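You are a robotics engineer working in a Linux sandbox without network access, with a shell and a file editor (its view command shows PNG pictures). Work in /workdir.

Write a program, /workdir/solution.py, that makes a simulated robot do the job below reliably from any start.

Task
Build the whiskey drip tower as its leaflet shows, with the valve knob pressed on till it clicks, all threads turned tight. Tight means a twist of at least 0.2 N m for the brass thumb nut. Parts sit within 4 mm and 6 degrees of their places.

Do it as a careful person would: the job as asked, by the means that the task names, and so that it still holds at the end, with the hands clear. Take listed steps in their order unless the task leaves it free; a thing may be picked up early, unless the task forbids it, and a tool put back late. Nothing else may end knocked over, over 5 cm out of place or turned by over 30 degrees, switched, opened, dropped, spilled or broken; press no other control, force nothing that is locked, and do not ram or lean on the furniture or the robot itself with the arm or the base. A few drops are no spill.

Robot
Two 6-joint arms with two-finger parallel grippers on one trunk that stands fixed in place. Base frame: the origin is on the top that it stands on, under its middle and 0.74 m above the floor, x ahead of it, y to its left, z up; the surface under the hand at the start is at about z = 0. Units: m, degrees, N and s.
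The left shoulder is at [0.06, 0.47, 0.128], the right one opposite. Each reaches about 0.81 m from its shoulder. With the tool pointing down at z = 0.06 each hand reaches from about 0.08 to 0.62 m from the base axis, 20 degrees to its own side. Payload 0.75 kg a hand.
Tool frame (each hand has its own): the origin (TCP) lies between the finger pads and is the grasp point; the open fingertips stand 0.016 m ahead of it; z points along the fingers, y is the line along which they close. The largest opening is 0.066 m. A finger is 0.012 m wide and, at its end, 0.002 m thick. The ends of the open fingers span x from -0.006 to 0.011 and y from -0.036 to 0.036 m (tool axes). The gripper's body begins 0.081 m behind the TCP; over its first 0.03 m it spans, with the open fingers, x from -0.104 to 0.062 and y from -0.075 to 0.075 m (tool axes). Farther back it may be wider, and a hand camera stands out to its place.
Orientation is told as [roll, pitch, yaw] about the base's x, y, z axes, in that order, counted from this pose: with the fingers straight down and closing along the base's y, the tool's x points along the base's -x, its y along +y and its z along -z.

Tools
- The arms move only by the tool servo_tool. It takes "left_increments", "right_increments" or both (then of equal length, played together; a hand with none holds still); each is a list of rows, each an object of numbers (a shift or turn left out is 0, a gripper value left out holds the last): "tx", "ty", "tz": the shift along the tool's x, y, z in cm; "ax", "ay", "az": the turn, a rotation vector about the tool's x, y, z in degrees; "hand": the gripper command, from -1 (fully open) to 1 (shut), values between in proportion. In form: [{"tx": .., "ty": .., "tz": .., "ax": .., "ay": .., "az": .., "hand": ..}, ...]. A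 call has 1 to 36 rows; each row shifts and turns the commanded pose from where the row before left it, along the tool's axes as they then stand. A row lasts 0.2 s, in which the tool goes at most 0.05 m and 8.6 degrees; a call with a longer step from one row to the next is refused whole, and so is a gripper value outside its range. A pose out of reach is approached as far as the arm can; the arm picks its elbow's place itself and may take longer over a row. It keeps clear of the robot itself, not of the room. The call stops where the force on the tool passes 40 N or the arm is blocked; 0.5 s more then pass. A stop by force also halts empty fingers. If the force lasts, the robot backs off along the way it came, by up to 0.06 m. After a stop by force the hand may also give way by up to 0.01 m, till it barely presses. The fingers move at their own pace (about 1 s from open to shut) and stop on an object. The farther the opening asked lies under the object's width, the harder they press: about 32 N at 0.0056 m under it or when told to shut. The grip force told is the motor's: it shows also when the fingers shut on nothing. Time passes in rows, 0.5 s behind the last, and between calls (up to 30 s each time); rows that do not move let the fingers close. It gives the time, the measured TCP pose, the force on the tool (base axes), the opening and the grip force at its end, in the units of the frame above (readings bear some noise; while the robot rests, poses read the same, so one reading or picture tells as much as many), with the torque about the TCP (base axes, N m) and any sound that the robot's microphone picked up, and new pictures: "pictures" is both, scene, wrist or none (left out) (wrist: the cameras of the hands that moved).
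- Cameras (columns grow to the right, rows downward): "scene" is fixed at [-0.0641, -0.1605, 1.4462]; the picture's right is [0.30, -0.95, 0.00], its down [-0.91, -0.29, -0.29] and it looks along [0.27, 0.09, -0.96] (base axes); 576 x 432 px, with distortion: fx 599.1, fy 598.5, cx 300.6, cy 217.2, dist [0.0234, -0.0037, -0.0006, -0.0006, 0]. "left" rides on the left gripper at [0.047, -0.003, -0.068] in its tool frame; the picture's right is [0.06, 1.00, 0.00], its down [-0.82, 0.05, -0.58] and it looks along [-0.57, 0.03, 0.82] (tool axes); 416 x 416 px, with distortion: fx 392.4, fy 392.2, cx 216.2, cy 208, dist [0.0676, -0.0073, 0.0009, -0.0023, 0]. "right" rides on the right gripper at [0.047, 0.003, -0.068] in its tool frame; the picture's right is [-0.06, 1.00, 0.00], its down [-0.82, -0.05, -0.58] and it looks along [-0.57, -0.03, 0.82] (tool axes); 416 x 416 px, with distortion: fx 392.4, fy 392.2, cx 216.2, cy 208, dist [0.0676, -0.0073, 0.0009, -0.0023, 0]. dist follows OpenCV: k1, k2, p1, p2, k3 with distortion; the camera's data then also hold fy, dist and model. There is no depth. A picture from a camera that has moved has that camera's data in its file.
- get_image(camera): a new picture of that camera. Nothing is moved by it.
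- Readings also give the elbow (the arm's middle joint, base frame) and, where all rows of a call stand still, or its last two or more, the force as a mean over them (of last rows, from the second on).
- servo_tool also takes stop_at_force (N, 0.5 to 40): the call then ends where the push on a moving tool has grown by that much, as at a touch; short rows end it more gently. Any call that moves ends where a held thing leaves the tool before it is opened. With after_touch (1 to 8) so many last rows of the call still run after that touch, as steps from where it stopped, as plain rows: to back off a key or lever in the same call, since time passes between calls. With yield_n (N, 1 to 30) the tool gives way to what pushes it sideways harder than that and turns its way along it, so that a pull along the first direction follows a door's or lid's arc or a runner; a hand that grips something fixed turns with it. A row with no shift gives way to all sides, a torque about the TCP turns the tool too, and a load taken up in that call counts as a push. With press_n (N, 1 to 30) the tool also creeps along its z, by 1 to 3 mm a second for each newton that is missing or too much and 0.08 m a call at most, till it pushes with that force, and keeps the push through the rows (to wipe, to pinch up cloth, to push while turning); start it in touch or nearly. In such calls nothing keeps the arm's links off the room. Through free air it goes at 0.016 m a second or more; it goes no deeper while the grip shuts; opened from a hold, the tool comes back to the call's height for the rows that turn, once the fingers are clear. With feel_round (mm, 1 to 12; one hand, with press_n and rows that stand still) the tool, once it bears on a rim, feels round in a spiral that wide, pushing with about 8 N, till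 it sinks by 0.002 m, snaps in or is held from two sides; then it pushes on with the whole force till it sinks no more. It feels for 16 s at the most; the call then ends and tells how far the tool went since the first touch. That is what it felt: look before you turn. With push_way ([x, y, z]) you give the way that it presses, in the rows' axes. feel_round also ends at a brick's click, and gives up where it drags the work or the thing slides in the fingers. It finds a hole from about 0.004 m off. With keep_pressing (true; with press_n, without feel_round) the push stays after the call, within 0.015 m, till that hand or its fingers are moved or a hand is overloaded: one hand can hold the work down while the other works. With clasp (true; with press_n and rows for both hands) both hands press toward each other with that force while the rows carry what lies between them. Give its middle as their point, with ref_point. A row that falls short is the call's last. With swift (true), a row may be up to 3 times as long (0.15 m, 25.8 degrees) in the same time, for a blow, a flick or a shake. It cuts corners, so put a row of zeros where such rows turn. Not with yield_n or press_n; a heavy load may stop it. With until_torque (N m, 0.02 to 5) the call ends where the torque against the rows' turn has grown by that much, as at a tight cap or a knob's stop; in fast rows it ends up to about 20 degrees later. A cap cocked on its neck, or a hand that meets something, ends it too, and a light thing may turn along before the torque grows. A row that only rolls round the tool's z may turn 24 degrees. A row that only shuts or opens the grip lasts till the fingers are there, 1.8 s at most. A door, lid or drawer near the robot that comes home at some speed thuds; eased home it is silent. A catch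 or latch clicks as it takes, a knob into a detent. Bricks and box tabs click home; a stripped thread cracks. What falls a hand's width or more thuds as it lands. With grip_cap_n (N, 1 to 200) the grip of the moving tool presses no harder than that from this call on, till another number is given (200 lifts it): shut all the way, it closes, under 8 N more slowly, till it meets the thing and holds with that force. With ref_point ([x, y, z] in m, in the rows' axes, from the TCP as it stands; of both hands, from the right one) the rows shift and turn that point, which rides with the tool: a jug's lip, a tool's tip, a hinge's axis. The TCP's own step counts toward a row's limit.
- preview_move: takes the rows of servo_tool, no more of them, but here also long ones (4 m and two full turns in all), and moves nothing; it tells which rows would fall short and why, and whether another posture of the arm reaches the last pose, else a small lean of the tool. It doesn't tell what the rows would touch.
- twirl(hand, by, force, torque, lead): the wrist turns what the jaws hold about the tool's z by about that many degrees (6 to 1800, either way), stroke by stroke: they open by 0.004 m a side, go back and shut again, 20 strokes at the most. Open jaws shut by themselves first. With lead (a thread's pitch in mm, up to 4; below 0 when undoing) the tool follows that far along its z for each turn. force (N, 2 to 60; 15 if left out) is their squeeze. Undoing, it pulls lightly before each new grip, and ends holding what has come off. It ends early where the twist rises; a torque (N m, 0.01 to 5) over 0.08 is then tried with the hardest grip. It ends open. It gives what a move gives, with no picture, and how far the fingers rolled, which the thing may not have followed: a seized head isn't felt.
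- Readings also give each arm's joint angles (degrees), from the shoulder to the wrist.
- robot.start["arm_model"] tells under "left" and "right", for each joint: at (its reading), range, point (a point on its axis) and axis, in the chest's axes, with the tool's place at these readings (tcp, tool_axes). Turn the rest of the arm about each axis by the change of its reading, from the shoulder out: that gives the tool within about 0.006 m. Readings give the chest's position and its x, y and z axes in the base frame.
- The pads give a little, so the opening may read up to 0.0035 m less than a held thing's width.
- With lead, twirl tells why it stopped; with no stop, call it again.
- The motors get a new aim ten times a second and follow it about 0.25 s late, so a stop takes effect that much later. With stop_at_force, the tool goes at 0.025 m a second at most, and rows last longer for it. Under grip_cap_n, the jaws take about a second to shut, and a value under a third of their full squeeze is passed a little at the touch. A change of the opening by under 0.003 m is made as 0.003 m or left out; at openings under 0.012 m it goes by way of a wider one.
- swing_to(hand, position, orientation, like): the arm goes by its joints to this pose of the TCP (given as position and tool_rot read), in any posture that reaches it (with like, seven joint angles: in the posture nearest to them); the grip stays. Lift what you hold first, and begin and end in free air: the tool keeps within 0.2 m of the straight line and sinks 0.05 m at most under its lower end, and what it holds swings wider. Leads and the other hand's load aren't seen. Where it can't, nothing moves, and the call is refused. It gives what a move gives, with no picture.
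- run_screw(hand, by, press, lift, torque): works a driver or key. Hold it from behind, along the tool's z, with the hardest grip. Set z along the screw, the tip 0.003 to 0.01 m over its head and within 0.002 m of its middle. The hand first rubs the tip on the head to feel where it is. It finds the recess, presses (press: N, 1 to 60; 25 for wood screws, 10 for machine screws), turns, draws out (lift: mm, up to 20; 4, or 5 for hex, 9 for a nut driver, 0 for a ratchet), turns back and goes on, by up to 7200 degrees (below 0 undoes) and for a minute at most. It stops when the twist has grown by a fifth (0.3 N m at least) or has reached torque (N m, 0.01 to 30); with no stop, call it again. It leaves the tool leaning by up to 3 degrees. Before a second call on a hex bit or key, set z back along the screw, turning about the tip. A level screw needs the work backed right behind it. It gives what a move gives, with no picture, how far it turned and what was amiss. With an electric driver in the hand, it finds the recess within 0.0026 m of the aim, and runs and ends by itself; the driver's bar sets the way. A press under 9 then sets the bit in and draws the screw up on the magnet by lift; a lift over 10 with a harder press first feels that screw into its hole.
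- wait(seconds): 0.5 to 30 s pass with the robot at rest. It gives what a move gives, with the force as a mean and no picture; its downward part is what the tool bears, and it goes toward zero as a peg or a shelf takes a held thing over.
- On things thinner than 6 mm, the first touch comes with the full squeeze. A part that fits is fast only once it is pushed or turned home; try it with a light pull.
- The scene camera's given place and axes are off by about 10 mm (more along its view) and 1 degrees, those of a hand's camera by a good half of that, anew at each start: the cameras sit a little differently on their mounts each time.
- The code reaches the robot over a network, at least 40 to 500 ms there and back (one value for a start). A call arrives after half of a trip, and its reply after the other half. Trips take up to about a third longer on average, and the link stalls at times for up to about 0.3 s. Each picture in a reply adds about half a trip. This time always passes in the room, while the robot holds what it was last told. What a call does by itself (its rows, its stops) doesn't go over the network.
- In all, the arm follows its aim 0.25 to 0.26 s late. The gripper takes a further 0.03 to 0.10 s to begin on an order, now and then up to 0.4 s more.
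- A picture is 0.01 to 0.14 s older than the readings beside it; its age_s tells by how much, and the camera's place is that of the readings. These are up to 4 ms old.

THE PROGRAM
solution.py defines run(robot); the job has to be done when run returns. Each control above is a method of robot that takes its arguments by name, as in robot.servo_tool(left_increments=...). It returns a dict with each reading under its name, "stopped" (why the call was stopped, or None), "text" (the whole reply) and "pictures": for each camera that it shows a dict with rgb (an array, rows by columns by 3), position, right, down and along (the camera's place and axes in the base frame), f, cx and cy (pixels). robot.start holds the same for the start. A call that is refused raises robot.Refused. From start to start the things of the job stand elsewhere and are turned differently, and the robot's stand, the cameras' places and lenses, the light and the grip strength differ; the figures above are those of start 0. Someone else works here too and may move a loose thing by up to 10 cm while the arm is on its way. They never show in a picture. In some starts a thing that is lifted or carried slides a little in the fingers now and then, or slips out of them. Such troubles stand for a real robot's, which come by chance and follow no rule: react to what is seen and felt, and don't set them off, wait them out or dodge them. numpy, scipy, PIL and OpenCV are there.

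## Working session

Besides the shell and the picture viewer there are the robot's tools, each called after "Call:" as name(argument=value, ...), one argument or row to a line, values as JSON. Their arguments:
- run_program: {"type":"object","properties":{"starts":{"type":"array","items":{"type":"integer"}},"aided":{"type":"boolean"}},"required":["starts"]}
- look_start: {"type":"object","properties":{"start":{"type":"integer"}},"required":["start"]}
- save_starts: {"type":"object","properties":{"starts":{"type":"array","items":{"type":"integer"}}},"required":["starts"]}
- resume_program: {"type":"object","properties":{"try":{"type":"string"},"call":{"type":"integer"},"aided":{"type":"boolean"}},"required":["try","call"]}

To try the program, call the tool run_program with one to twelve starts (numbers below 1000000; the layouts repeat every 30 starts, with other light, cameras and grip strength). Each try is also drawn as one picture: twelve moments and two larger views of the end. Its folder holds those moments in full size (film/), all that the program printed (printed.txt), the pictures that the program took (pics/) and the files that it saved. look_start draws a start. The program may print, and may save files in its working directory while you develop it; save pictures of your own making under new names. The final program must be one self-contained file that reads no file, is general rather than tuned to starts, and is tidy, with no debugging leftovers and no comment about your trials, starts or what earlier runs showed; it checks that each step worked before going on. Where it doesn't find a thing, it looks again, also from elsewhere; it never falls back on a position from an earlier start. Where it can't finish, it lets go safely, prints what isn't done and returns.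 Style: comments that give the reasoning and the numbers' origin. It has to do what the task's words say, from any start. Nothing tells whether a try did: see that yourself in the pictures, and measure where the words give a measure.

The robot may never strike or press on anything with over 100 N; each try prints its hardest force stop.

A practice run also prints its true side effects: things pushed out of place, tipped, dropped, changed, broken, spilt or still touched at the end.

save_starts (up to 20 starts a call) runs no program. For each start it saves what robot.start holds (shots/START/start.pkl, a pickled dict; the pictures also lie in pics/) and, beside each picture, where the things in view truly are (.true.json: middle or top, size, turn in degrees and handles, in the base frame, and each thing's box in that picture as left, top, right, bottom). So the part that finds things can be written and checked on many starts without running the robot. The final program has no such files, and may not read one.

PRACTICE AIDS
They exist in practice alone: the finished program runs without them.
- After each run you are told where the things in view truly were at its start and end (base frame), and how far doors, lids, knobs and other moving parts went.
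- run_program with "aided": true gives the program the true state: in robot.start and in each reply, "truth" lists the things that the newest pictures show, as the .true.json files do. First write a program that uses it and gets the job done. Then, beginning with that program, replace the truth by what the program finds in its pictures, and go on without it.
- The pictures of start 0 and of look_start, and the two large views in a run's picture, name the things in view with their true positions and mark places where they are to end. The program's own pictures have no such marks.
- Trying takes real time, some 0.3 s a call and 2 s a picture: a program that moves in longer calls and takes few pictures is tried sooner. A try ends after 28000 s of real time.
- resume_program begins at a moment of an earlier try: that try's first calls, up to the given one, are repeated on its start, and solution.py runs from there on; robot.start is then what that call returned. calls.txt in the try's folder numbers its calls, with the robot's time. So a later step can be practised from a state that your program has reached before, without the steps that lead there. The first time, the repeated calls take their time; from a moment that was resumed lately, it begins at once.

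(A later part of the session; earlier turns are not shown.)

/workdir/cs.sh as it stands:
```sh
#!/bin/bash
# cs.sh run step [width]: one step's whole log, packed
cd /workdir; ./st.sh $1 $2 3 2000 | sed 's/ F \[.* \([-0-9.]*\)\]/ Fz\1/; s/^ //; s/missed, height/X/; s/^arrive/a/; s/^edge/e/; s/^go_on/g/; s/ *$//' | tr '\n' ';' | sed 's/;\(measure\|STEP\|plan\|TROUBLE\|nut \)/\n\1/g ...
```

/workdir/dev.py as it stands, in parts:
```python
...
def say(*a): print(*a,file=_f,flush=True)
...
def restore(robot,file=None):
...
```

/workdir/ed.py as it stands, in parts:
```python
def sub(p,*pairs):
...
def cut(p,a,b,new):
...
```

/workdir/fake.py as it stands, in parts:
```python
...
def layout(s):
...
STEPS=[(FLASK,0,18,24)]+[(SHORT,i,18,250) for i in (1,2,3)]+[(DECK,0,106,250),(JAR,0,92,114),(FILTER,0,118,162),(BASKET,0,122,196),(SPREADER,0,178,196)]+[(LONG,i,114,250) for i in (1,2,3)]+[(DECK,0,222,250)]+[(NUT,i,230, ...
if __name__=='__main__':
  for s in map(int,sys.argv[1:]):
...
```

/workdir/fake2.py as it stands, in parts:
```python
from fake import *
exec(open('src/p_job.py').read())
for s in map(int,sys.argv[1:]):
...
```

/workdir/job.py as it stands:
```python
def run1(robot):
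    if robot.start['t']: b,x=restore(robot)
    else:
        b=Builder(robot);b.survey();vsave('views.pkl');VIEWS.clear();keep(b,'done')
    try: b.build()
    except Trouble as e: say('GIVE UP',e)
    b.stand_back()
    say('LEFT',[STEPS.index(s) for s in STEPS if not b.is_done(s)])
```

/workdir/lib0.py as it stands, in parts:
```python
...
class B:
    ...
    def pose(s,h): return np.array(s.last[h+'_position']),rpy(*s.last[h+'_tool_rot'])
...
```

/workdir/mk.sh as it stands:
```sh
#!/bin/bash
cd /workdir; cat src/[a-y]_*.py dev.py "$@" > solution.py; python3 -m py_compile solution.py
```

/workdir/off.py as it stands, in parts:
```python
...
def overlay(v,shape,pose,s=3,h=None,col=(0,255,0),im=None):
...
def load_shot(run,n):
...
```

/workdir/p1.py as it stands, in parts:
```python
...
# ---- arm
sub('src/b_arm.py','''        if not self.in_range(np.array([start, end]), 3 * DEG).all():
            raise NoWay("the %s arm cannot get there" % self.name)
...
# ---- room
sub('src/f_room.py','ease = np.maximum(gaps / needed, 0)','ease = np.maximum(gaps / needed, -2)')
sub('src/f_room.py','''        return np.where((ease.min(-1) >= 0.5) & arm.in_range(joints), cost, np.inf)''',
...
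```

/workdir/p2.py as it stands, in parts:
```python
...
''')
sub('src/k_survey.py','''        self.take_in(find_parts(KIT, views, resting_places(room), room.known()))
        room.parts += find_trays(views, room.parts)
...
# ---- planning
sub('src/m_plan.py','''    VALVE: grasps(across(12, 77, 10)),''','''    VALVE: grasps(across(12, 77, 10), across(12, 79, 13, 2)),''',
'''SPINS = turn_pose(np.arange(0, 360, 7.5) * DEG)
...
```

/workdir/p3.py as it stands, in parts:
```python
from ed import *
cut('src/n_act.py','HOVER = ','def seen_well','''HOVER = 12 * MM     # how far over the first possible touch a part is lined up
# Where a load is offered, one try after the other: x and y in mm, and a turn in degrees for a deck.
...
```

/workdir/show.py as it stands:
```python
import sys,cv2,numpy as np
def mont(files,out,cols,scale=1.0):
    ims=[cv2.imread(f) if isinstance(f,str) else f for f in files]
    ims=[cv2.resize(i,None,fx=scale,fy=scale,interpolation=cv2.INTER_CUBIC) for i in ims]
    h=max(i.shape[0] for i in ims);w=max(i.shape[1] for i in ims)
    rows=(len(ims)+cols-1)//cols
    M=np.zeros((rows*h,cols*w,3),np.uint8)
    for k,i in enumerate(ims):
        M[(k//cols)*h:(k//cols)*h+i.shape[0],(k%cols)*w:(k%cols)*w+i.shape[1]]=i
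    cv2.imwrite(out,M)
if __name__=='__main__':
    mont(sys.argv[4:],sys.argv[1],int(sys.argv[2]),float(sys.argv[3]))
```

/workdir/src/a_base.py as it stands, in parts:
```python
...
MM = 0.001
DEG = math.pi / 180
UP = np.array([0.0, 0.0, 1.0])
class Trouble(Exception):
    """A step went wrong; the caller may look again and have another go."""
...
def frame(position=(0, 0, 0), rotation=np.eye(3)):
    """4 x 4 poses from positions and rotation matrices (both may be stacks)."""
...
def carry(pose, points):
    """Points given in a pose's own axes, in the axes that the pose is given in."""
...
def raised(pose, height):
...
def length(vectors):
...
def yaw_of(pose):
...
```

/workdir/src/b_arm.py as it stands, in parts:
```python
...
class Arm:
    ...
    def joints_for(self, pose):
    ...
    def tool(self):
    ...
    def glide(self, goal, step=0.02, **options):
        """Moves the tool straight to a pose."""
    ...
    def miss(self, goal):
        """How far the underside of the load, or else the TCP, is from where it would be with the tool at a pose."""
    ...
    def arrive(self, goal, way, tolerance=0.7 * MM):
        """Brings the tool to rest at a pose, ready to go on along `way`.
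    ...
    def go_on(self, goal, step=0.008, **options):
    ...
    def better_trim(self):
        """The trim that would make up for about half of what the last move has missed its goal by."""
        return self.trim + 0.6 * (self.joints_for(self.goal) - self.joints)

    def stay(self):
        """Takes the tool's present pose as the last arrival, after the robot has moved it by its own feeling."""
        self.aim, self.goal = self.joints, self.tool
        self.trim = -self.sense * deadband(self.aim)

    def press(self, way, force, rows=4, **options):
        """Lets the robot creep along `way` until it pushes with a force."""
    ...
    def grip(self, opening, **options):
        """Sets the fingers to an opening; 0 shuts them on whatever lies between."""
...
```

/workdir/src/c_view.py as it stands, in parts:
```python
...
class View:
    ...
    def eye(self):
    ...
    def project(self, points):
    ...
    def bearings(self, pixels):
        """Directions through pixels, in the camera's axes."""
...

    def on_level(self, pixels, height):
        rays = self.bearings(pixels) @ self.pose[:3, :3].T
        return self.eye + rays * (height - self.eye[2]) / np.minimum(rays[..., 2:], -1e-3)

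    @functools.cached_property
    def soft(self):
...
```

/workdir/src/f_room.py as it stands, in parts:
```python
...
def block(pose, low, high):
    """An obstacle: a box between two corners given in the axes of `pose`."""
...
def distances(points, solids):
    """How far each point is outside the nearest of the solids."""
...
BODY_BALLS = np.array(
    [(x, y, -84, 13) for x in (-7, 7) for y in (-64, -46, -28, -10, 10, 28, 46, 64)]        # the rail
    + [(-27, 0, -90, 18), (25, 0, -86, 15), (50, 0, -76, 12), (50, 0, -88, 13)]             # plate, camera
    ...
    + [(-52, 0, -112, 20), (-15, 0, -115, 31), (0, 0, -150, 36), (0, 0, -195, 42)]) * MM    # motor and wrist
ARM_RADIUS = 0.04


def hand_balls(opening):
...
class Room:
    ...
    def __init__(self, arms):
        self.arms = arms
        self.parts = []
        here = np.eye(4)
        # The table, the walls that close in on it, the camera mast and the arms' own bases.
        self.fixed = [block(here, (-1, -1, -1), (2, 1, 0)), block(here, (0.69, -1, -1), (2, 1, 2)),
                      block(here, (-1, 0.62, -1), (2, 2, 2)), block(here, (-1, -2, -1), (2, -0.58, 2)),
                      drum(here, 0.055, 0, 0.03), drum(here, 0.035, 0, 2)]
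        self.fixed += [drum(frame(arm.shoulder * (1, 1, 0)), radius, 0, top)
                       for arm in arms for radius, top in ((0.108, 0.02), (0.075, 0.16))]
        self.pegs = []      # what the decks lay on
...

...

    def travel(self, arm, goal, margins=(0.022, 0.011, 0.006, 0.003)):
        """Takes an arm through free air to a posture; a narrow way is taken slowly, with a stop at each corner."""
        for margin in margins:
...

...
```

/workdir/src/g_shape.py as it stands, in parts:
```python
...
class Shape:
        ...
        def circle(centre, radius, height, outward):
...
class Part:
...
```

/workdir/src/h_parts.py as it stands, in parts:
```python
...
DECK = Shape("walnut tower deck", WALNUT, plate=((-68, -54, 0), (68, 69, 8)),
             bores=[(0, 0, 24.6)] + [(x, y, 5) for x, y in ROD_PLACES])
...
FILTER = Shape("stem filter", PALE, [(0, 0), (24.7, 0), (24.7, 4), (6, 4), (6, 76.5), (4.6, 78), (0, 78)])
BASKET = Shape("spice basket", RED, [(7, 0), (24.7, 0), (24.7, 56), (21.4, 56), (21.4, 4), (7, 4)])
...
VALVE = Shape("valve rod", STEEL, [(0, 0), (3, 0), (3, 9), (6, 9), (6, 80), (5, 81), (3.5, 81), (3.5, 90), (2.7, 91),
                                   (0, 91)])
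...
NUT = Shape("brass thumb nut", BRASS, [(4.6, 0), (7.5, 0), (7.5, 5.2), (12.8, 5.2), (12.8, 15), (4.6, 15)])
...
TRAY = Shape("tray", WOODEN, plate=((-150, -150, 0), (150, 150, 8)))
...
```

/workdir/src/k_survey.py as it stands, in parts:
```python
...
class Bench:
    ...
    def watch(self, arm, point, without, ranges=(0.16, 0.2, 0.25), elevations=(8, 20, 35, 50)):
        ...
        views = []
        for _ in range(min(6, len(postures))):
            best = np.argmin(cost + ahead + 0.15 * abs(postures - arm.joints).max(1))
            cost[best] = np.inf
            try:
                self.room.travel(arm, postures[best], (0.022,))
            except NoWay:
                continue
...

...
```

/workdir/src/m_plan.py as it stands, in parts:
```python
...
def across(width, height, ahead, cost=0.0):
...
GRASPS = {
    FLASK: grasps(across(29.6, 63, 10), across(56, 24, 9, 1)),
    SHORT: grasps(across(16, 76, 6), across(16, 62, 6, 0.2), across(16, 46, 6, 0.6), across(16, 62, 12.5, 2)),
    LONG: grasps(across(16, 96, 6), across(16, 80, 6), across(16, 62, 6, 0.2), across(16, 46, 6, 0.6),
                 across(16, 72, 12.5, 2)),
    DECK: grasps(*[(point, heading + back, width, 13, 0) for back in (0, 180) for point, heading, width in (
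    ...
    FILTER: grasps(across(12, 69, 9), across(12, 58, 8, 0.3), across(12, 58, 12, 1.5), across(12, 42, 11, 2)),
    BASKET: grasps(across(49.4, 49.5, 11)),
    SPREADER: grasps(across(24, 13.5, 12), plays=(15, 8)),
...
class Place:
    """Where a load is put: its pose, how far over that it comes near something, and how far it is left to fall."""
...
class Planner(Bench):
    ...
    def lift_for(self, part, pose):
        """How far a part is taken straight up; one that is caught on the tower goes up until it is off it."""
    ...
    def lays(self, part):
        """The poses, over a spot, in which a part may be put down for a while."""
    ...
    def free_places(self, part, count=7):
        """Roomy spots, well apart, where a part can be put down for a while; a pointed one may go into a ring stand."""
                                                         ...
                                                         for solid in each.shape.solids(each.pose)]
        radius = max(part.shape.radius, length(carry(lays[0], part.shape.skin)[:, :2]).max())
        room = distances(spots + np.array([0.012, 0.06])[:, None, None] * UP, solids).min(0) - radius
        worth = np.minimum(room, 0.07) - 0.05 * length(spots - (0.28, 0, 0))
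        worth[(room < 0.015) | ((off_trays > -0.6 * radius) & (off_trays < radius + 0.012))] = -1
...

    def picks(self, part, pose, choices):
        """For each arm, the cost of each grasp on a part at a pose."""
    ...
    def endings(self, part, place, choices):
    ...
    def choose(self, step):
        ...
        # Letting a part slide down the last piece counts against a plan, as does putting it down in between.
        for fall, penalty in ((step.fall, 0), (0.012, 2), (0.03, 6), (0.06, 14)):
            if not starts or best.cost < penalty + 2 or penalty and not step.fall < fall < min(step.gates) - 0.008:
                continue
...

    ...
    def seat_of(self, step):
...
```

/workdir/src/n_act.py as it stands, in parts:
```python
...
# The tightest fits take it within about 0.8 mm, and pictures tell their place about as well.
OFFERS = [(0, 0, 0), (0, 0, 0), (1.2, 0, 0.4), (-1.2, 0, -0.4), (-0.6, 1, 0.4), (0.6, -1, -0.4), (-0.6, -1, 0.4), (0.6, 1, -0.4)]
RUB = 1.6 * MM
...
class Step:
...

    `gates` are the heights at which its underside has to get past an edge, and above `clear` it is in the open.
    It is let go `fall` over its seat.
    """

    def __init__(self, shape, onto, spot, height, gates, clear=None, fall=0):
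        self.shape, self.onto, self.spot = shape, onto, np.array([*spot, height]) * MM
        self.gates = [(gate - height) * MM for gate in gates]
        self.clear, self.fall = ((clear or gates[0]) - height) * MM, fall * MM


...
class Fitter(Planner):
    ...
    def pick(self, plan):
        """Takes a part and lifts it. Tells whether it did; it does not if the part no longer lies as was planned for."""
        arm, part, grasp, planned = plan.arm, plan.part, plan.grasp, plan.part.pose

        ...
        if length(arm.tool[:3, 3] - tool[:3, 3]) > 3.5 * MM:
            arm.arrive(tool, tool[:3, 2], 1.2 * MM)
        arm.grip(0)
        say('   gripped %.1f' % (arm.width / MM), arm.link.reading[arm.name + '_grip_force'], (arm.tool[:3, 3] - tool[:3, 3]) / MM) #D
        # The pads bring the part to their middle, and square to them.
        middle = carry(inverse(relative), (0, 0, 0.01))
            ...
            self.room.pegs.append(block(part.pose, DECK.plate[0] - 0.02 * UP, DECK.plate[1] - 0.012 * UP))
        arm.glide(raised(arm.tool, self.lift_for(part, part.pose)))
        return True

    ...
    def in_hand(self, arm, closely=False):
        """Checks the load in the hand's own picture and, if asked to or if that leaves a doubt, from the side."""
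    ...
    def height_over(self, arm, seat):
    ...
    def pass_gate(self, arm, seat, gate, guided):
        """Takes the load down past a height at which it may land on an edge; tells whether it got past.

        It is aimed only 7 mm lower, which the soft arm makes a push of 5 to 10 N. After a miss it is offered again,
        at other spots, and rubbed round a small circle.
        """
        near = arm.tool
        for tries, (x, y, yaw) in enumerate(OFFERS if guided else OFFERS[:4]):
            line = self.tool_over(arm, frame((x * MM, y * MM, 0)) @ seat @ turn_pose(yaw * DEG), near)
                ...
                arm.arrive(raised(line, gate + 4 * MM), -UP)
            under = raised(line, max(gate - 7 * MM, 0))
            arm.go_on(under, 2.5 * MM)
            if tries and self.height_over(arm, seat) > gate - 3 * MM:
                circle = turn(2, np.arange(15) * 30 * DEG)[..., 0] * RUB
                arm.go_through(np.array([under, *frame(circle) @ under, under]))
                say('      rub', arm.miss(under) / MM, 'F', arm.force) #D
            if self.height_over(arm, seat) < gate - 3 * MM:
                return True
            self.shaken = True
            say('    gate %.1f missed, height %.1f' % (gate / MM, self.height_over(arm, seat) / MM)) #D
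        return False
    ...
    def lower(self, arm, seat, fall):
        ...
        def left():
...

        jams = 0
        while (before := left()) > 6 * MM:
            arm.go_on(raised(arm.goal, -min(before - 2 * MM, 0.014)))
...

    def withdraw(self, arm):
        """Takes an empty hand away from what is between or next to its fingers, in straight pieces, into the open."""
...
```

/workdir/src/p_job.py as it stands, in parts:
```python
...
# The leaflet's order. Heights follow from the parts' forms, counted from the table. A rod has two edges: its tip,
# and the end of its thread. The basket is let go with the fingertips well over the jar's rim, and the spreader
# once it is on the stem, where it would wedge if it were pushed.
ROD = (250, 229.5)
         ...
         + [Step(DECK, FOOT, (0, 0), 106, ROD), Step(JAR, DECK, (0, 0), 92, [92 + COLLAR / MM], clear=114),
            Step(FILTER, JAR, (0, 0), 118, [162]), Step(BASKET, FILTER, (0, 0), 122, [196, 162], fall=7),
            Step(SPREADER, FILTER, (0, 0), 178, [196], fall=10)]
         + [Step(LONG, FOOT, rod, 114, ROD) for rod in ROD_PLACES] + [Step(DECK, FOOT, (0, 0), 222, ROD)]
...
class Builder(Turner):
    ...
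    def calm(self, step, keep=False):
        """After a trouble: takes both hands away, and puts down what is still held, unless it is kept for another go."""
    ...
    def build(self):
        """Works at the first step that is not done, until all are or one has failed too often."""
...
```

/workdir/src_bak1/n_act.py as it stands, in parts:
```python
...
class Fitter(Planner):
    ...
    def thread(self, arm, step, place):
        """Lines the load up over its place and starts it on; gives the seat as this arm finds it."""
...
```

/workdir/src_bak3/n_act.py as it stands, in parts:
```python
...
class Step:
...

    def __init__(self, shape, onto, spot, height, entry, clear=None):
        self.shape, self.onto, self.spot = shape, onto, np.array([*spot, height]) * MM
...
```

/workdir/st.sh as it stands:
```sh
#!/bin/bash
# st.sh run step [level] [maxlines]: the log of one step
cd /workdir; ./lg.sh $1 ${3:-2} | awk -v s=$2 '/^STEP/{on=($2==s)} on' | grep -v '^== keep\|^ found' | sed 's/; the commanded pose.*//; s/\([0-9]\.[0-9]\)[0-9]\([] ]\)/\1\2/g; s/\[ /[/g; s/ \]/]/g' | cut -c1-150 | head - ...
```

```bash
cd /workdir; for s in 60 61 62 63 64 65 67 68 69 70 73 77; do grep -q "^STEP 8" runs/040_start$s/log.txt && { echo == $s; ./cs.sh 040_start$s 8 1500 | grep -v '^plan\|^STEP' | sed 's/;a \[[^;]*//g; s/;e \[[^;]*//g; s/measure.*scores/m/' | cut -c1-520| head -4; }; done;  ./cs.sh 041_start106 8 900 | sed 's/;a \[[^;]*//g; s/;e \[[^;]*//g' | cut -c1-420| head -8
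```

```text
== 61
m 0.7 0.6 [101, -60, -140] #67;g [0.5 0.2 0.3] Fz1.5;press [0.2 0.5 -8.3] Fz3.3;lowered to 0.3;inspect [-1.5 -0.4 0.0] tilt 0.4 score 0.6 #68;

== 62
m 0.6 0.6 [115, -40, -120] #62;g [-0.2 -1.1 0.4] Fz2.3;press [0.0 0.4 -8.2] Fz4.;lowered to 0.4;inspect [-0.2 -0.2 0.1] tilt 0.9 score 0.7 #63;

== 65
m 0.7 0.6 [-14, 59, 140] #54;g [-0.1 0.1 -0.4] Fz1.8;g [0.1 0.4 -0.4] Fz3.1;press [0.2 -0.7 -0.5] Fz2.6;lowered to 1.5;inspect [-0.5 -1.0 -0.4] tilt 1.4 score 0.6 #55;

== 67
m 0.7 0.7 [41, -80, -140] #45;g [0.6 0.2 -0.5] Fz2.;g [0.4 0.3 -2.2] Fz1.6;press [0.1 0.4 -2.9] Fz4.9;lowered to 0.9;inspect [0.1 0.1 -0.3] tilt 0.5 score 0.7 #46;

== 68
m 0.6 0.7 [11, -20, -120] #55;g [-2.1 -0.2 -4.2] Fz7.3;g [-2.6 -0.8 -9.0] Fz11.5;press [-0.3 -0.6 -0.0] Fz5.6;press [0.3 0.2 0.] Fz10.;lowered to 6.9;in hand [0.0 0.0 0.] [-0.0 0.0 0.0] score 0.6 0.6 0 #56
m 0.6 0.5 [11, -59, -140] #57;tower [0.4 -0.3 0.] yaw 0.0 2599
m 0.7 0.5 [11, -61, -140] #58;g [-0.9 -0.1 -0.6] Fz0.3;g [-2.3 -0.3 -4.5] Fz6.;press [0.1 0.1 0.] Fz4.6;press [1.0 0.6 -0.2] Fz9.7;lowered to 5.8;inspect [2.0 -0.2 5.2] tilt 3.1 score 0.8 #59;inspect [-1.4 2.9 3.6] tilt 4.8 score 0.4 #60
TROUBLE the drip spreader is not on its seat
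== 73
m 0.7 0.6 [91, -80, -160] #58;g [0.9 -0.9 0.0] Fz1.4;press [0.9 1.1 -9.1] Fz9.5;lowered to -0.2;inspect [-0.3 -0.5 -0.4] tilt 0.3 score 0.6 #59;

STEP 8 drip spreader t=1095
plan spreader right lean -44 w 24.0 cost 0.7 fall 0.0 from [227.4 -453.1 -0.6];refit [1.1 -0.4 -0.5] z -1.2 tilt 0.4 score 0.7 0.7 #44;refit [0.3 0.4 1.0] z -0.2 tilt 0.2 score 0.7 0.8 #45;g [-0.0 -0.7 -0.3] Fz6.4;gripped 22.6 33.0 [-0.2 -0.7 0.4];in hand [-1.6 0.3 1.2] [-0.1 0.1 0.1] score 0.7 0.7 0 #46
measure: load-entry [0.4 -0.5 9.8] tilt [0.5 0.1] seat moved [-0.0 -0.1 -0.5] scores 0.7 0.7 [-7, -40, -120] #47;g [0.5 -1.6 -5.7] Fz1.2;gate 18.0 X 16.8
a [0.5 -0.4 5.7];g [0.3 0.1 -3.3] Fz1.3;lowered to 4.4;inspect [0. 0. 0.] tilt 0.0 score 0.0 #48;inspect [-1.5 1.8 2.1] tilt 2.1 score 0.3 #49
TROUBLE the drip spreader is not on its seat
STEP 8 drip spreader t=1195;tower [0.1 0.2 0.] yaw 0.0 2123;inspect [-1.6 1.2 2.1] tilt 2.3 score 0.3 #50
plan spreader left lean -31 w 24.0 cost 0.7 fall 0.0 from [391.2 -4.3 192.4];refit [0.9 -0.4 -0.2] z 192.3 tilt 1.9 score 0.7 0.7 #51;refit [0.3 0.2 0.1] z 192.4 tilt 1.5 score 0.7 0.7 #52;g [-0.9 -1.1 0.9] Fz-0.9;gripped 22.6 32.6 [1.2 0.1 -0.5];in hand [-0.3 0.1 0.8] [-0.3 -0.2 0.2] score 0.7 0.7 0 #53
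measure: load-entry [-0.9 -0.1 11.7] tilt [-1.1 0.6] seat moved [2.1 -1.4 -0.2] scores 0.7 0.6 [-40, 100, 20] #54;g [0.4 -0.2 -3.0] Fz1.3;lowered to 4.1;inspect [0.4 -0.0 0.3] tilt 1.6 score 0.2 #55;inspect [0.7 -0.7 1.7] tilt 2.4 score 0.3 #56
```

```bash
cd /workdir; cat > t34.py <<'E'
from off import *
ims=[]
for run,n,k in (('040_start68',55,1),('040_start68',55,2),('040_start68',60,-1),('041_start105',51,1),('041_start105',53,-1),('041_start105',60,-1)):
    V,G=load_shot(run,n);v=V[k];p=G[-1][1][:3,3]*(1,1,0)
    im=overlay(v,BASKET,frame(p+0.122*UP),2);im=overlay(v,FILTER,frame(p+0.118*UP),2,im=im,col=(255,0,0))
    c=2*v.project(p+0.175*UP);u=2*v.project(p+0.2*UP)-c
    M=cv2.getRotationMatrix2D(tuple(c),math.degrees(math.atan2(u[0],-u[1])),1.2);M[:,2]+=220-c
    ims.append(cv2.warpAffine(im,M,(440,440)))
cv2.imwrite('v/a.png',np.vstack([np.hstack(ims[:3]),np.hstack(ims[3:])]))
E
python3 t34.py;./cs.sh 040_start68 7 1500 | tail -2 | sed 's/;a \[[^;]*//g; s/;e \[[^;]*//g; s/measure.*scores/m/' | cut -c1-520; ./cs.sh 041_start105 7 1500 | tail -2 | sed 's/;a \[[^;]*//g; s/;e \[[^;]*//g; s/measure.*scores/m/' | cut -c1-520
```

```text
m 0.8 0.7 [79, -100, -20] #44;g [-0.3 0.7 -0.1] Fz1.3;g [-0.0 1.0 -0.3] Fz1.9;g [-0.5 1.2 -4.7] Fz4.4;g [-1.3 -0.5 -19.0] Fz13.1;press [-0.5 -0.2 0.0] Fz10.8;in hand [-0.1 0.0 -0.4] [0.0 0.2 -0.1] score 0.7 0.7 0 #45;g [0.2 -0.1 -14.6] Fz17.;press [-0.6 -0.2 -0.0] Fz13.5;in hand [-0.1 0.0 -0.0] [0.0 0.2 -0.2] score 0.6 0.6 0 #46;g [-0.1 -0.5 -14.6] Fz19.8;press [-0.2 -0.3 -0.0] Fz16.6;in hand [-0.1 0.0 -0.2] [0.1 0.2 -0.3] score 0.6 0.6 0 #47;g [0.8 0.0 -14.1] Fz21.2;press [-0.5 -0.3 -0.3] Fz19.6;in hand [-0.4 0.0 

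m 0.8 0.6 [103, -60, 20] #45;g [0.9 -0.8 0.4] Fz2.3;g [0.8 -0.8 -0.8] Fz0.9;g [0.8 -0.7 -0.0] Fz1.3;g [0.2 -1.1 -0.4] Fz1.7;lowered to 2.3;inspect [0. 0. 0.] tilt 0.0 score 0.0 #46;inspect [1.8 1.4 -0.4] tilt 1.4 score 0.6 #47;
```

View /workdir/v/a.png

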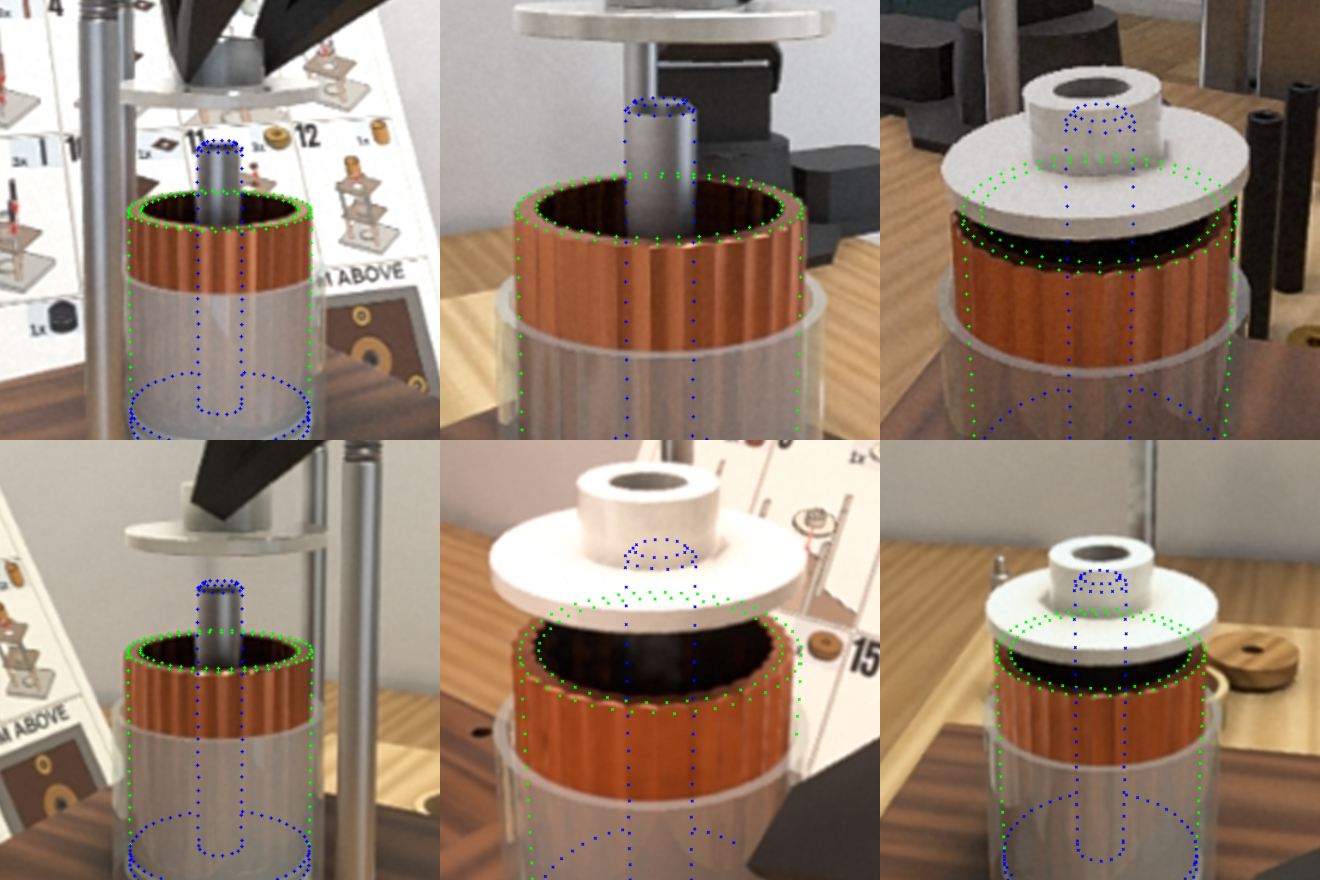

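```bash
cd /workdir; cat ed.py; cat > /tmp/e.py <<'E'
from ed import *
sub('src/b_arm.py','''        """The trim that would make up for about half of what the last move has missed its goal by."""
        return self.trim + 0.6 * (self.joints_for(self.goal) - self.joints)
''','''        """The trim that would make up for about half of what the last move has missed its goal by.

        A tool that has stayed high may be bearing on something, so only a little of that miss counts.
        """
        held_up = max(-self.miss(self.goal)[2] - 2 * MM, 0)
        return self.trim + 0.6 * (self.joints_for(raised(self.goal, held_up)) - self.joints)
''')
sub('src/f_room.py','''    [(x, y, -84, 13) for x in (-7, 7) for y in (-64, -46, -28, -10, 10, 28, 46, 64)]        # the rail''',
'''    [(x, y, -86, 16) for x in (-14, 6) for y in (-62, -44, -26, -9, 9, 26, 44, 62)]         # the rail''',
'''        # The table, the walls that close in on it, the camera mast and the arms' own bases.''',
'''        # The table, the walls that close in on it, the camera mast, and the room that the robot keeps around the
        # arms' bases (as preview_move tells).''',
'((0.108, 0.02), (0.075, 0.16))','((0.113, 0.086), (0.075, 0.16))')
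sub('src/c_view.py','''    def on_level(self, pixels, height):
        rays = self.bearings(pixels) @ self.pose[:3, :3].T
        return self.eye + rays * (height - self.eye[2]) / np.minimum(rays[..., 2:], -1e-3)

''','')
sub('src/k_survey.py','''        for _ in range(min(6, len(postures))):
            best''','''        for tries in range(min(7, len(postures))):
            best''','''                self.room.travel(arm, postures[best], (0.022,))
''','''                # A narrow way is taken only if there is no other out of where the arm is.
                self.room.travel(arm, postures[best], MARGINS if tries > 1 and not views else MARGINS[:1])
''')
sub('src/f_room.py','margins=(0.022, 0.011, 0.006, 0.003))','margins=MARGINS)','ARM_RADIUS = 0.04\n','ARM_RADIUS = 0.04\nMARGINS = (0.022, 0.011, 0.006, 0.003)      # how far a way through free air keeps from things, if it can\n')
sub('src/m_plan.py','across(49.4, 49.5, 11)','across(49.4, 51.5, 11)',
'''((step.fall, 0), (0.012, 2), (0.03, 6), (0.06, 14)):
            if not starts or best.cost < penalty + 2 or penalty and not step.fall < fall < min(step.gates) - 0.008:''',
'''((0, 0), (0.012, 3), (0.03, 6), (0.06, 14)):
            if not starts or best.cost < penalty + 2 or fall and fall > min(step.gates) - 0.008:''')
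sub('src/n_act.py','OFFERS = [(0, 0, 0), (0, 0, 0), (1.2, 0, 0.4), (-1.2, 0, -0.4), (-0.6, 1, 0.4), (0.6, -1, -0.4), (-0.6, -1, 0.4), (0.6, 1, -0.4)]',
'OFFERS = [(0, 0, 0), (1, 0, 0.4), (-0.5, 0.9, -0.4), (-0.5, -0.9, 0.4),\n          (0, 0, 0), (0.6, 1, 0.4), (-1.2, 0, -0.4), (0.6, -1, -0.4)]',
'''    It is let go `fall` over its seat.
''','','clear=None, fall=0):','clear=None):',
'''self.clear, self.fall = ((clear or gates[0]) - height) * MM, fall * MM''','''self.clear = ((clear or gates[0]) - height) * MM''',
'''"""Takes a part and lifts it. Tells whether it did; it does not if the part no longer lies as was planned for."""''',
'''"""Grips a part. Tells whether it did; it does not if the part no longer lies as was planned for."""''',
'''            arm.arrive(tool, tool[:3, 2], 1.2 * MM)
        arm.grip(0)''','''            arm.arrive(tool, tool[:3, 2], 1.2 * MM)
        if length(arm.tool[:3, 3] - tool[:3, 3]) > 6 * MM:
            raise Trouble("the hand does not get to the %s" % part.shape.name)
        arm.grip(0)''',
'''        arm.glide(raised(arm.tool, self.lift_for(part, part.pose)))
''','',
'''        It is aimed only 7 mm lower, which the soft arm makes a push of 5 to 10 N. After a miss it is offered again,
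        at other spots, and rubbed round a small circle.''','''        It is aimed only 8 mm lower, which the soft arm makes a push of 5 to 12 N. After a miss it is rubbed round
        a small circle, and then offered again at other spots.''',
'''        near = arm.tool
        for tries, (x, y, yaw) in enumerate(OFFERS if guided else OFFERS[:4]):''','''        near, past = arm.tool, max(gate - 4 * MM, 3 * MM)
        for x, y, yaw in OFFERS if guided else OFFERS[:4]:''',
'max(gate - 7 * MM, 0)','max(gate - 8 * MM, -1 * MM)',
'''            if tries and self.height_over(arm, seat) > gate - 3 * MM:
''','''            if self.height_over(arm, seat) > past:
                self.shaken = True
''','''            if self.height_over(arm, seat) < gate - 3 * MM:
                return True
            self.shaken = True
''','''            if self.height_over(arm, seat) < past:
                return True
''')
cut('src/n_act.py','        jams = 0\n','    def withdraw','''        def freed():
            # A load that has slid down in the fingers is there sooner than was thought.
            self.in_hand(arm)
            return left() < 3.5 * MM or self.pass_gate(arm, seat, left() + fall, True)

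        jams = 0
        while (before := left()) > 6 * MM:
            arm.go_on(raised(arm.goal, -min(before - 2 * MM, 0.012)))
            if left() > 6 * MM and (left() > before - 3 * MM or arm.miss(arm.goal)[2] < -6 * MM):
                jams += 1
                if jams > 3 or not freed():
                    return False
        for force in () if fall else (4, 8):
            arm.press(-UP, force)
            if left() < 2.5 * MM or not freed():
                break
        say('   lowered to %.1f' % (left() / MM)) #D
        return left() < (6 * MM if fall else 3.5 * MM)

''')
sub('src/p_job.py','''# and the end of its thread. The basket is let go with the fingertips well over the jar's rim, and the spreader
# once it is on the stem, where it would wedge if it were pushed.''','''# and the end of its thread.''','[196, 162], fall=7)','[194, 162], clear=196)','[196], fall=10)','[194], clear=196)')
E
python3 /tmp/e.py 2>&1 || PYTHONPATH=. python3 /tmp/e.py
```

```text
def sub(p,*pairs):
    p='/workdir/'+p;s=open(p).read()
    for a,b in zip(pairs[::2],pairs[1::2]):
        assert s.count(a)==1,(p,s.count(a),a)
        s=s.replace(a,b)
    open(p,'w').write(s)
def cut(p,a,b,new):
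    p='/workdir/'+p;s=open(p).read();i=s.index(a);j=s.index(b,i+1) if b else len(s)
    open(p,'w').write(s[:i]+new+s[j:])
```

```bash
cd /workdir; python3 - <<'E'
from ed import *
sub('src/p_job.py','< 5 * MM and height < step.clear - MM and','< 5 * MM and -4 * MM < height < step.clear - MM and')
E
export OMP_NUM_THREADS=1 OPENBLAS_NUM_THREADS=1; (timeout 560 python3 fake2.py $(seq 0 14) > /tmp/f1.txt 2>&1 &) ; timeout 560 python3 fake2.py $(seq 15 29) > /tmp/f2.txt 2>&1; sleep 10; cat > flt.py <<'E'
import sys,re
for l in sys.stdin:
    w=l.split()
    print(w[0],*[x for x in w[1:] if 'XX' in x or '/F' in x or '>' in x or x.startswith('bask') or max(map(int,re.findall(r'\((\d+)\)',x)),default=9)>3])
E
cat /tmp/f1.txt /tmp/f2.txt | python3 flt.py
```

```text
0 bask:r-72(3) nut:l-38(4) knob:r16(5)>r-50(0) 51s
1 bask:r-64(1) deck:l-31(6) knob:r16(5)>r-44(0) 45s
2 bask:r-72(2) nut:l16(5)>l-44(0) knob:r16(5)>r-44(0) 61s
3 bask:r-72(3) 28s
4 bask:r-72(5) nut:XX 38s
5 bask:r-72(3) knob:r16(5)>r-44(0) 45s
6 bask:l-72(2) 26s
7 bask:r-72(3) nut:l16(5)>l-44(0) 47s
8 bask:r-80(3) nut:l16(5)>l-44(0) 42s
9 bask:r-16(2) 31s
10 bask:r-72(3) 25s
11 bask:r-72(3) knob:r-16(5)>r-50(0) 43s
12 bask:r-64(1) deck:l24(3)>l38(1) knob:r16(5)>r-50(0) 43s
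15 deck:l-24(5)>r44(2) bask:r-64(1) 36s
16 bask:r-72(3) 29s
17 deck:l-50/F60(16) jar:r-80(4) bask:r-72(3) nut:l16(5)>r-44(0) 44s
18 bask:r-72(3) nut:l16(5)>l-44(0) 46s
19 bask:r-72(2) spre:r-16(4) knob:r16(5)>r-44(0) 51s
20 bask:r-72(3) 34s
21 bask:r16(2) 28s
22 bask:l-64(2) 29s
23 bask:r-72(3) 34s
24 deck:[nut]l-38(1)>l44(1) bask:l-72(2) 36s
25 bask:r-72(3) 32s
26 bask:r-72(3) nut:l16(5)>l-44(0) knob:r-16(5)>r-44(0) 65s
27 bask:r-72(3) 30s
28 bask:r-64(1) 23s
29 bask:l-72(3) 27s
```

```bash
cd /workdir; export OMP_NUM_THREADS=1 OPENBLAS_NUM_THREADS=1; (python3 t32.py 64 61 > /tmp/f1.txt &); python3 t32.py 77 73 > /tmp/f2.txt; sleep 15; cat /tmp/f1.txt /tmp/f2.txt | python3 flt.py;  grep -h 'plan basket' runs/041*/log.txt | cut -c1-50 | tr '\n' ';'; cat fake.py | head -30
```

```text
64 bask:r-80(3) 26s
61 bask:r-64(1) deck:l31(3)>l38(1) 29s
77 deck:l-24(5)>r44(2) jar:r-80(4) bask:r-72(3) 26s
73 bask:r57(2) 26s
  plan basket right lean -72 w 49.4 cost 2.2 fall ;  plan basket right lean -64 w 49.4 cost 1.1 fall ;  plan basket right lean -72 w 49.4 cost 1.8 fall ;  plan basket right lean -64 w 49.4 cost 1.1 fall ;  plan basket right lean -24 w 49.4 cost 1.7 fall ;  plan basket right lean -72 w 49.4 cost 2.3 fall ;  plan basket right lean -24 w 49.4 cost 1.6 fall ;  plan basket right lean -72 w 49.4 cost 2.0 fall ;  plan basket right lean -24 w 49.4 cost 1.3 fall ;  plan basket right lean 16 w 49.4 cost 1.3 fall 0;  plan basket right lean -24 w 49.4 cost 1.2 fall ;  plan basket right lean -72 w 49.4 cost 2.8 fall ;  plan basket left lean -24 w 49.4 cost 1.4 fall 0;from off import *
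import json
def truth(s): return json.load(open('shots/%d/pics/000_scene.true.json'%s))['things']
class FArm(Arm):
    def __init__(s,name):
        s.name=name;s.side=1. if name=='right' else -1.;s.shoulder=np.array([.06,-.47*s.side,.128]);s.offset=np.zeros(6);s.base=np.eye(4);s.load=None;s.opening=OPEN;s.hold=np.eye(4)
        al=np.array([-.57,-.03*s.side,.82]);r=np.array([-.06*s.side,1,0]);al=unit(al);r=unit(r-al*(r@al))
        s.mount=s.told_mount=frame((.047,.003*s.side,-.068),np.c_[r,np.cross(al,r),al])
        s.q=s.joints_for(frame((0.33, -0.41 * s.side, 0.33), leaning(math.pi, -10 * DEG)))
    joints=property(lambda s:s.q)
def layout(s):
    rng=np.random.default_rng(s);T=truth(s);arms=[FArm('left'),FArm('right')];room=Room(arms);P=[]
    for t in T:
        sh=[x for x in [FOOT,VALVE]+KIT if x.name==t['name']][0];c=np.array(t['centre'])
        R=turn(2,t['yaw']*DEG)@turn(1,t.get('tilt',0)*DEG)
        P.append(Part(sh,frame(c,R)@frame(-sh.middle-(0 if sh.round else sh.plate.mean(0)*(1,1,0)))))
    def of(sh): return [p for p in P if p.shape is sh]
    foot=of(FOOT)[0]
    if not of(VALVE): P.append(Part(VALVE,frame((.49,-.27,.0115))))
    v=of(VALVE)[0].pose[:3,3]
    for dy in (0,.1): P.append(Part(STAND,frame((v[0]-.1,v[1]+dy,.008))))
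    c=frame((v[0]+.062,foot.pose[1,3]+.01,0))
    room.fixed+=[block(c@frame(rotation=turn(1,30*DEG)),(-.006,-.218,-.02),(.06,.218,.305))]
    room.parts=P
    for sh in dict.fromkeys(KIT):
        if sh is HELD_VALVE: continue
        while len(of(sh))<KIT.count(sh):
            p=np.array([rng.uniform(.05,.68),rng.uniform(.0,.52) if sh is NUT else rng.uniform(-.5,.05),0])
            if distances(p[None]+(0,0,.015),[x for x in room.solids(arms[0])[1:]])[0]>sh.radius+.012 and distances(p[None]+(0,0,.024),[x for x in room.solids(arms[0])[1:]])[0]>sh.radius+.012: P.append(Part(sh,frame(p)))
    return arms,room,foot,of
```

```bash
cd /workdir; export OMP_NUM_THREADS=1 OPENBLAS_NUM_THREADS=1; cat > t34.py <<'E'
from fake import *
def mk(s,upto):
    arms,room,foot,of=layout(s);b=Builder.__new__(Builder);b.arms,b.room,b.foot=arms,room,foot;foot.fitted=True;b.failed=[];b.weighed=set()
    v=of(VALVE)[0].pose[:3,3];room.parts.append(Part(TRAY,frame((v[0]-.103,v[1],0))));D=of(DECK)
    if len(D)==2: room.parts.append(Part(TRAY,frame((D[0].pose[:3,3]+D[1].pose[:3,3])/2*(1,1,0),D[0].pose[:3,:3])@frame((0,-.057,0))))
    room.fixed[1]=block(np.eye(4),(v[0]+.25,-1,-1),(2,1,2))
    for st in STEPS[:upto]:
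        p=[x for x in of(st.shape) if not x.fitted][0];p.pose=b.seat_of(st);p.fitted=True
    return b,of
if __name__=='__main__':
  b,of=mk(4,13)
  print(b.foot.pose[:3,3])
  for p in of(NUT): print(p.pose[:3,3],[c.min() for c in b.picks(p,p.pose,GRASPS[NUT]).values()])
  b,of=mk(17,4);print(b.foot.pose[:3,3],yaw_of(b.foot.pose)/DEG)
  ch=GRASPS[DECK]
  def show(d): return [[(i//14,ch[i].lean,round(float(c[i]),1)) for i in np.argsort(c)[:6] if c[i]<99] for c in d.values()]
  for p in of(DECK): print(p.pose[:3,3],str(show(b.picks(p,p.pose,ch))).replace('np.int64',''))
  print(str(show(b.endings(p,Place(b.seat_of(STEPS[4]),STEPS[4].clear),ch))).replace('np.int64',''))
  print([x.pose[:3,3] for x in b.free_places(p)[::4]])
  print([(p.shape.name[-5:],(p.pose[:2,3]/MM).round()) for p in b.room.parts if not p.fitted])
E
python3 t34.py
```

```text
Traceback (most recent call last):
  File "/workdir/t34.py", line 11, in <module>
    b,of=mk(4,13)
         ~~^^^^^^
  File "/workdir/t34.py", line 8, in mk
    p=[x for x in of(st.shape) if not x.fitted][0];p.pose=b.seat_of(st);p.fitted=True
                     ^^^^^^^^
AttributeError: 'tuple' object has no attribute 'shape'
```

```bash
cd /workdir; export OMP_NUM_THREADS=1 OPENBLAS_NUM_THREADS=1; sed -i "1a exec(open('src/p_job.py').read())" t34.py; python3 t34.py
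```

```text
[0.34 0.   0.  ]
[0.64 0.27 0.  ] [np.float64(0.22054964160415427), np.float64(inf)]
[0.67 0.04 0.  ] [np.float64(inf), np.float64(inf)]
[0.6  0.28 0.  ] [np.float64(0.12413649322098763), np.float64(inf)]
[ 0.43 -0.05  0.  ] -92.0
[0.43 0.3  0.02] [[((4), -8, 0.0), ((0), 8, 0.0), ((0), 16, 0.0), ((4), -16, 0.0), ((4), -38, 0.0), ((4), -31, 0.0)], []]
[0.44 0.15 0.02] [[((5), -31, 0.1), ((5), -38, 0.1), ((5), -24, 0.1), ((1), 24, 0.1), ((1), 31, 0.1), ((5), -16, 0.1)], []]
[[], [((5), 50, 0.4), ((1), -50, 0.6), ((5), 44, 0.7), ((1), -44, 7.0), ((5), 38, 9.1)]]
[]
[('pacer', array([312., 133.])), ('pacer', array([310., 183.])), ('pacer', array([309., 233.])), (' deck', array([434., 302.])), (' deck', array([437., 150.])), ('e jar', array([ 485., -261.])), ('ilter', array([ 497., -366.])), ('asket', array([243., -72.])), ('eader', array([ 261., -396.])), (' tank', array([ 144., -272.])), ('e rod', array([ 490., -320.])), ('stand', array([ 390., -320.])), ('stand', array([ 390., -220.])), ('b nut', array([185., 201.])), ('b nut', array([320., 318.])), ('b nut', array([210., 314.])), ('k lid', array([103.,  49.])), (' knob', array([ 574., -480.])), ('tray', array([ 387., -320.])), ('tray', array([378., 225.]))]
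```

```bash
cd /workdir; export OMP_NUM_THREADS=1 OPENBLAS_NUM_THREADS=1; python3 - <<'E'
from ed import *
cut('src/m_plan.py','        radius = max(part.shape.radius, length(carry(lays[0]','        worth = np.min','''        # A round part needs a disc of free table, a deck a square, which is taken as 4 x 4 small discs.
        radius = disc = max(part.shape.radius, length(carry(lays[0], part.shape.skin)[:, :2]).max())
        discs = np.zeros((1, 3))
        if not part.shape.round:
            radius, disc = 0.075, 0.024
            discs = carry(lays[0], [(x, y, 0) for x, y in itertools.product(np.linspace(-0.052, 0.052, 4), repeat=2)])
        room = distances(spots + np.vstack([discs + 0.012 * UP, discs + 0.06 * UP])[:, None], solids).min(0) - disc
''')
E
python3 t34.py | tail -2 | head -1; python3 fake2.py 17 | python3 flt.py; python3 t32.py 77 | python3 flt.py
```

```text
[array([ 0.12, -0.13,  0.  ])]
17 deck:l-24(5)>r44(2) jar:r-80(4) bask:r-72(3) nut:l16(5)>r-44(0) 33s
77 deck:l-24(5)>r44(2) jar:r-80(4) bask:r-72(3) 24s
```

```bash
cd /workdir; ./mk.sh job.py; ls runs/04[01]*/calls.txt; ls runs/040_start68 | tr '\n' ' '; tail -3 runs/040_start68/calls.txt | cut -c1-150
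```

```text
runs/040_start60/calls.txt
runs/040_start61/calls.txt
runs/040_start62/calls.txt
runs/040_start63/calls.txt
runs/040_start64/calls.txt
runs/040_start65/calls.txt
runs/040_start67/calls.txt
runs/040_start68/calls.txt
runs/040_start69/calls.txt
runs/040_start70/calls.txt
runs/040_start73/calls.txt
runs/040_start77/calls.txt
runs/041_start110/calls.txt
runs/041_start112/calls.txt
runs/041_start96/calls.txt
calls.txt ck_done0_309.8.pkl ck_done10_2345.2.pkl ck_done11_2445.6.pkl ck_done12_2555.8.pkl ck_done13_3003.1.pkl ck_done14_3416.2.pkl ck_done15_3893.1.pkl ck_done16_3968.5.pkl ck_done17_4045.2.pkl ck_done18_4126.9.pkl ck_done1_417.5.pkl ck_done2_523.8.pkl ck_done3_612.9.pkl ck_done4_703.5.pkl ck_done5_850.9.pkl ck_done6_973.7.pkl ck_done7_1087.2.pkl ck_done8_2120.4.pkl ck_done9_2246.6.pkl ck_done_207.4.pkl ck_trouble_1235.1.pkl ck_trouble_1436.3.pkl ck_trouble_1619.7.pkl ck_trouble_1820.9.pkl ck_trouble_1962.3.pkl ck_trouble_3424.8.pkl ck_trouble_4131.3.pkl ck_trouble_4148.7.pkl ck_trouble_4166.3.pkl ck_trouble_4183.4.pkl ck_trouble_4200.9.pkl ck_trouble_4218.0.pkl ck_trouble_732.8.pkl ck_trouble_869.0.pkl dbg film.png log.txt printed.txt solution.py track.pkl views.pkl 2022 4200.9 s wait
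2023 4218.0 s wait
2024 4235.2 s wait
```

```bash
cd /workdir; grep -n ' 123[0-9]\.[0-9] s' runs/040_start68/calls.txt | tail -4; cat > j2.py <<'E'
LAST=9
def run1(robot):
    b,x=restore(robot,'../040_start68/ck_trouble_1235.1.pkl')
    b.calm(STEPS[8])
    try: b.build()
    except Trouble as e: say('GIVE UP',e)
E
./mk.sh j2.py
```

```text
600:600 1234.0 s servo_tool
601:601 1235.1 s servo_tool
602:602 1235.3 s get_image
603:603 1237.2 s wait
```

Call:
resume_program(
  try="040_start68",
  call=601,
)

```text
start 68: the program ran to its end; ended at 1836 s after 248 calls; force stops 0; side effects: none; picture: runs/043_start68/film.png
truly, at the start (base frame, m): tower foot middle [0.381, 0.018, 0.125], turned -77.0 degrees; catch flask middle [0.371, -0.329, 0.042], turned 47.0 degrees; short copper spacer middle [0.275, 0.175, 0.052], turned -90.0 degrees; long black spacer middle [0.325, 0.2, 0.062], turned -90.0 degrees; short copper spacer middle [0.275, 0.225, 0.052], turned -90.0 degrees; long black spacer middle [0.325, 0.25, 0.062], turned -90.0 degrees; short copper spacer middle [0.275, 0.275, 0.052], turned -90.0 degrees; long black spacer middle [0.325, 0.3, 0.062], turned -90.0 degrees; walnut tower deck middle [0.458, 0.366, 0.024], turned -90.0 degrees; walnut tower deck middle [0.458, 0.214, 0.024], turned -90.0 degrees; clear spice jar middle [0.39, -0.17, 0.045], turned -90.0 degrees; stem filter middle [0.095, -0.124, 0.039], turned 119.0 degrees; spice basket middle [0.253, -0.364, 0.036], turned 91.0 degrees; drip spreader middle [0.492, -0.398, 0.016], turned 144.0 degrees; amber whiskey tank middle [0.154, 0.061, 0.041], turned -67.0 degrees; valve rod middle [0.49, -0.27, 0.057], turned -90.0 degrees
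truly, at the end (base frame, m): tower foot middle [0.381, 0.018, 0.125], turned -77.0 degrees; long black spacer middle [0.325, 0.2, 0.062], turned -90.0 degrees; short copper spacer middle [0.325, 0.061, 0.062], turned 129.0 degrees; long black spacer middle [0.325, 0.25, 0.062], turned -90.0 degrees; short copper spacer middle [0.35, -0.046, 0.062], turned -137.0 degrees; walnut tower deck middle [0.385, 0.019, 0.11], turned -77.0 degrees; walnut tower deck middle [0.458, 0.214, 0.024], turned -90.0 degrees; clear spice jar middle [0.378, 0.019, 0.127], turned -8.0 degrees; stem filter middle [0.379, 0.019, 0.157], turned -7.0 degrees; spice basket middle [0.379, 0.019, 0.15], turned -141.0 degrees; drip spreader middle [0.38, 0.019, 0.189], turned -167.0 degrees; amber whiskey tank middle [0.154, 0.061, 0.041], turned -67.0 degrees; valve rod middle [0.49, -0.27, 0.057], turned -90.0 degrees; tank lid middle [0.367, -0.419, 0.018], turned -73.0 degrees; brass thumb nut middle [0.315, 0.429, 0.016], turned -31.0 degrees; brass thumb nut middle [0.133, 0.321, 0.008], turned -11.0 degrees
```

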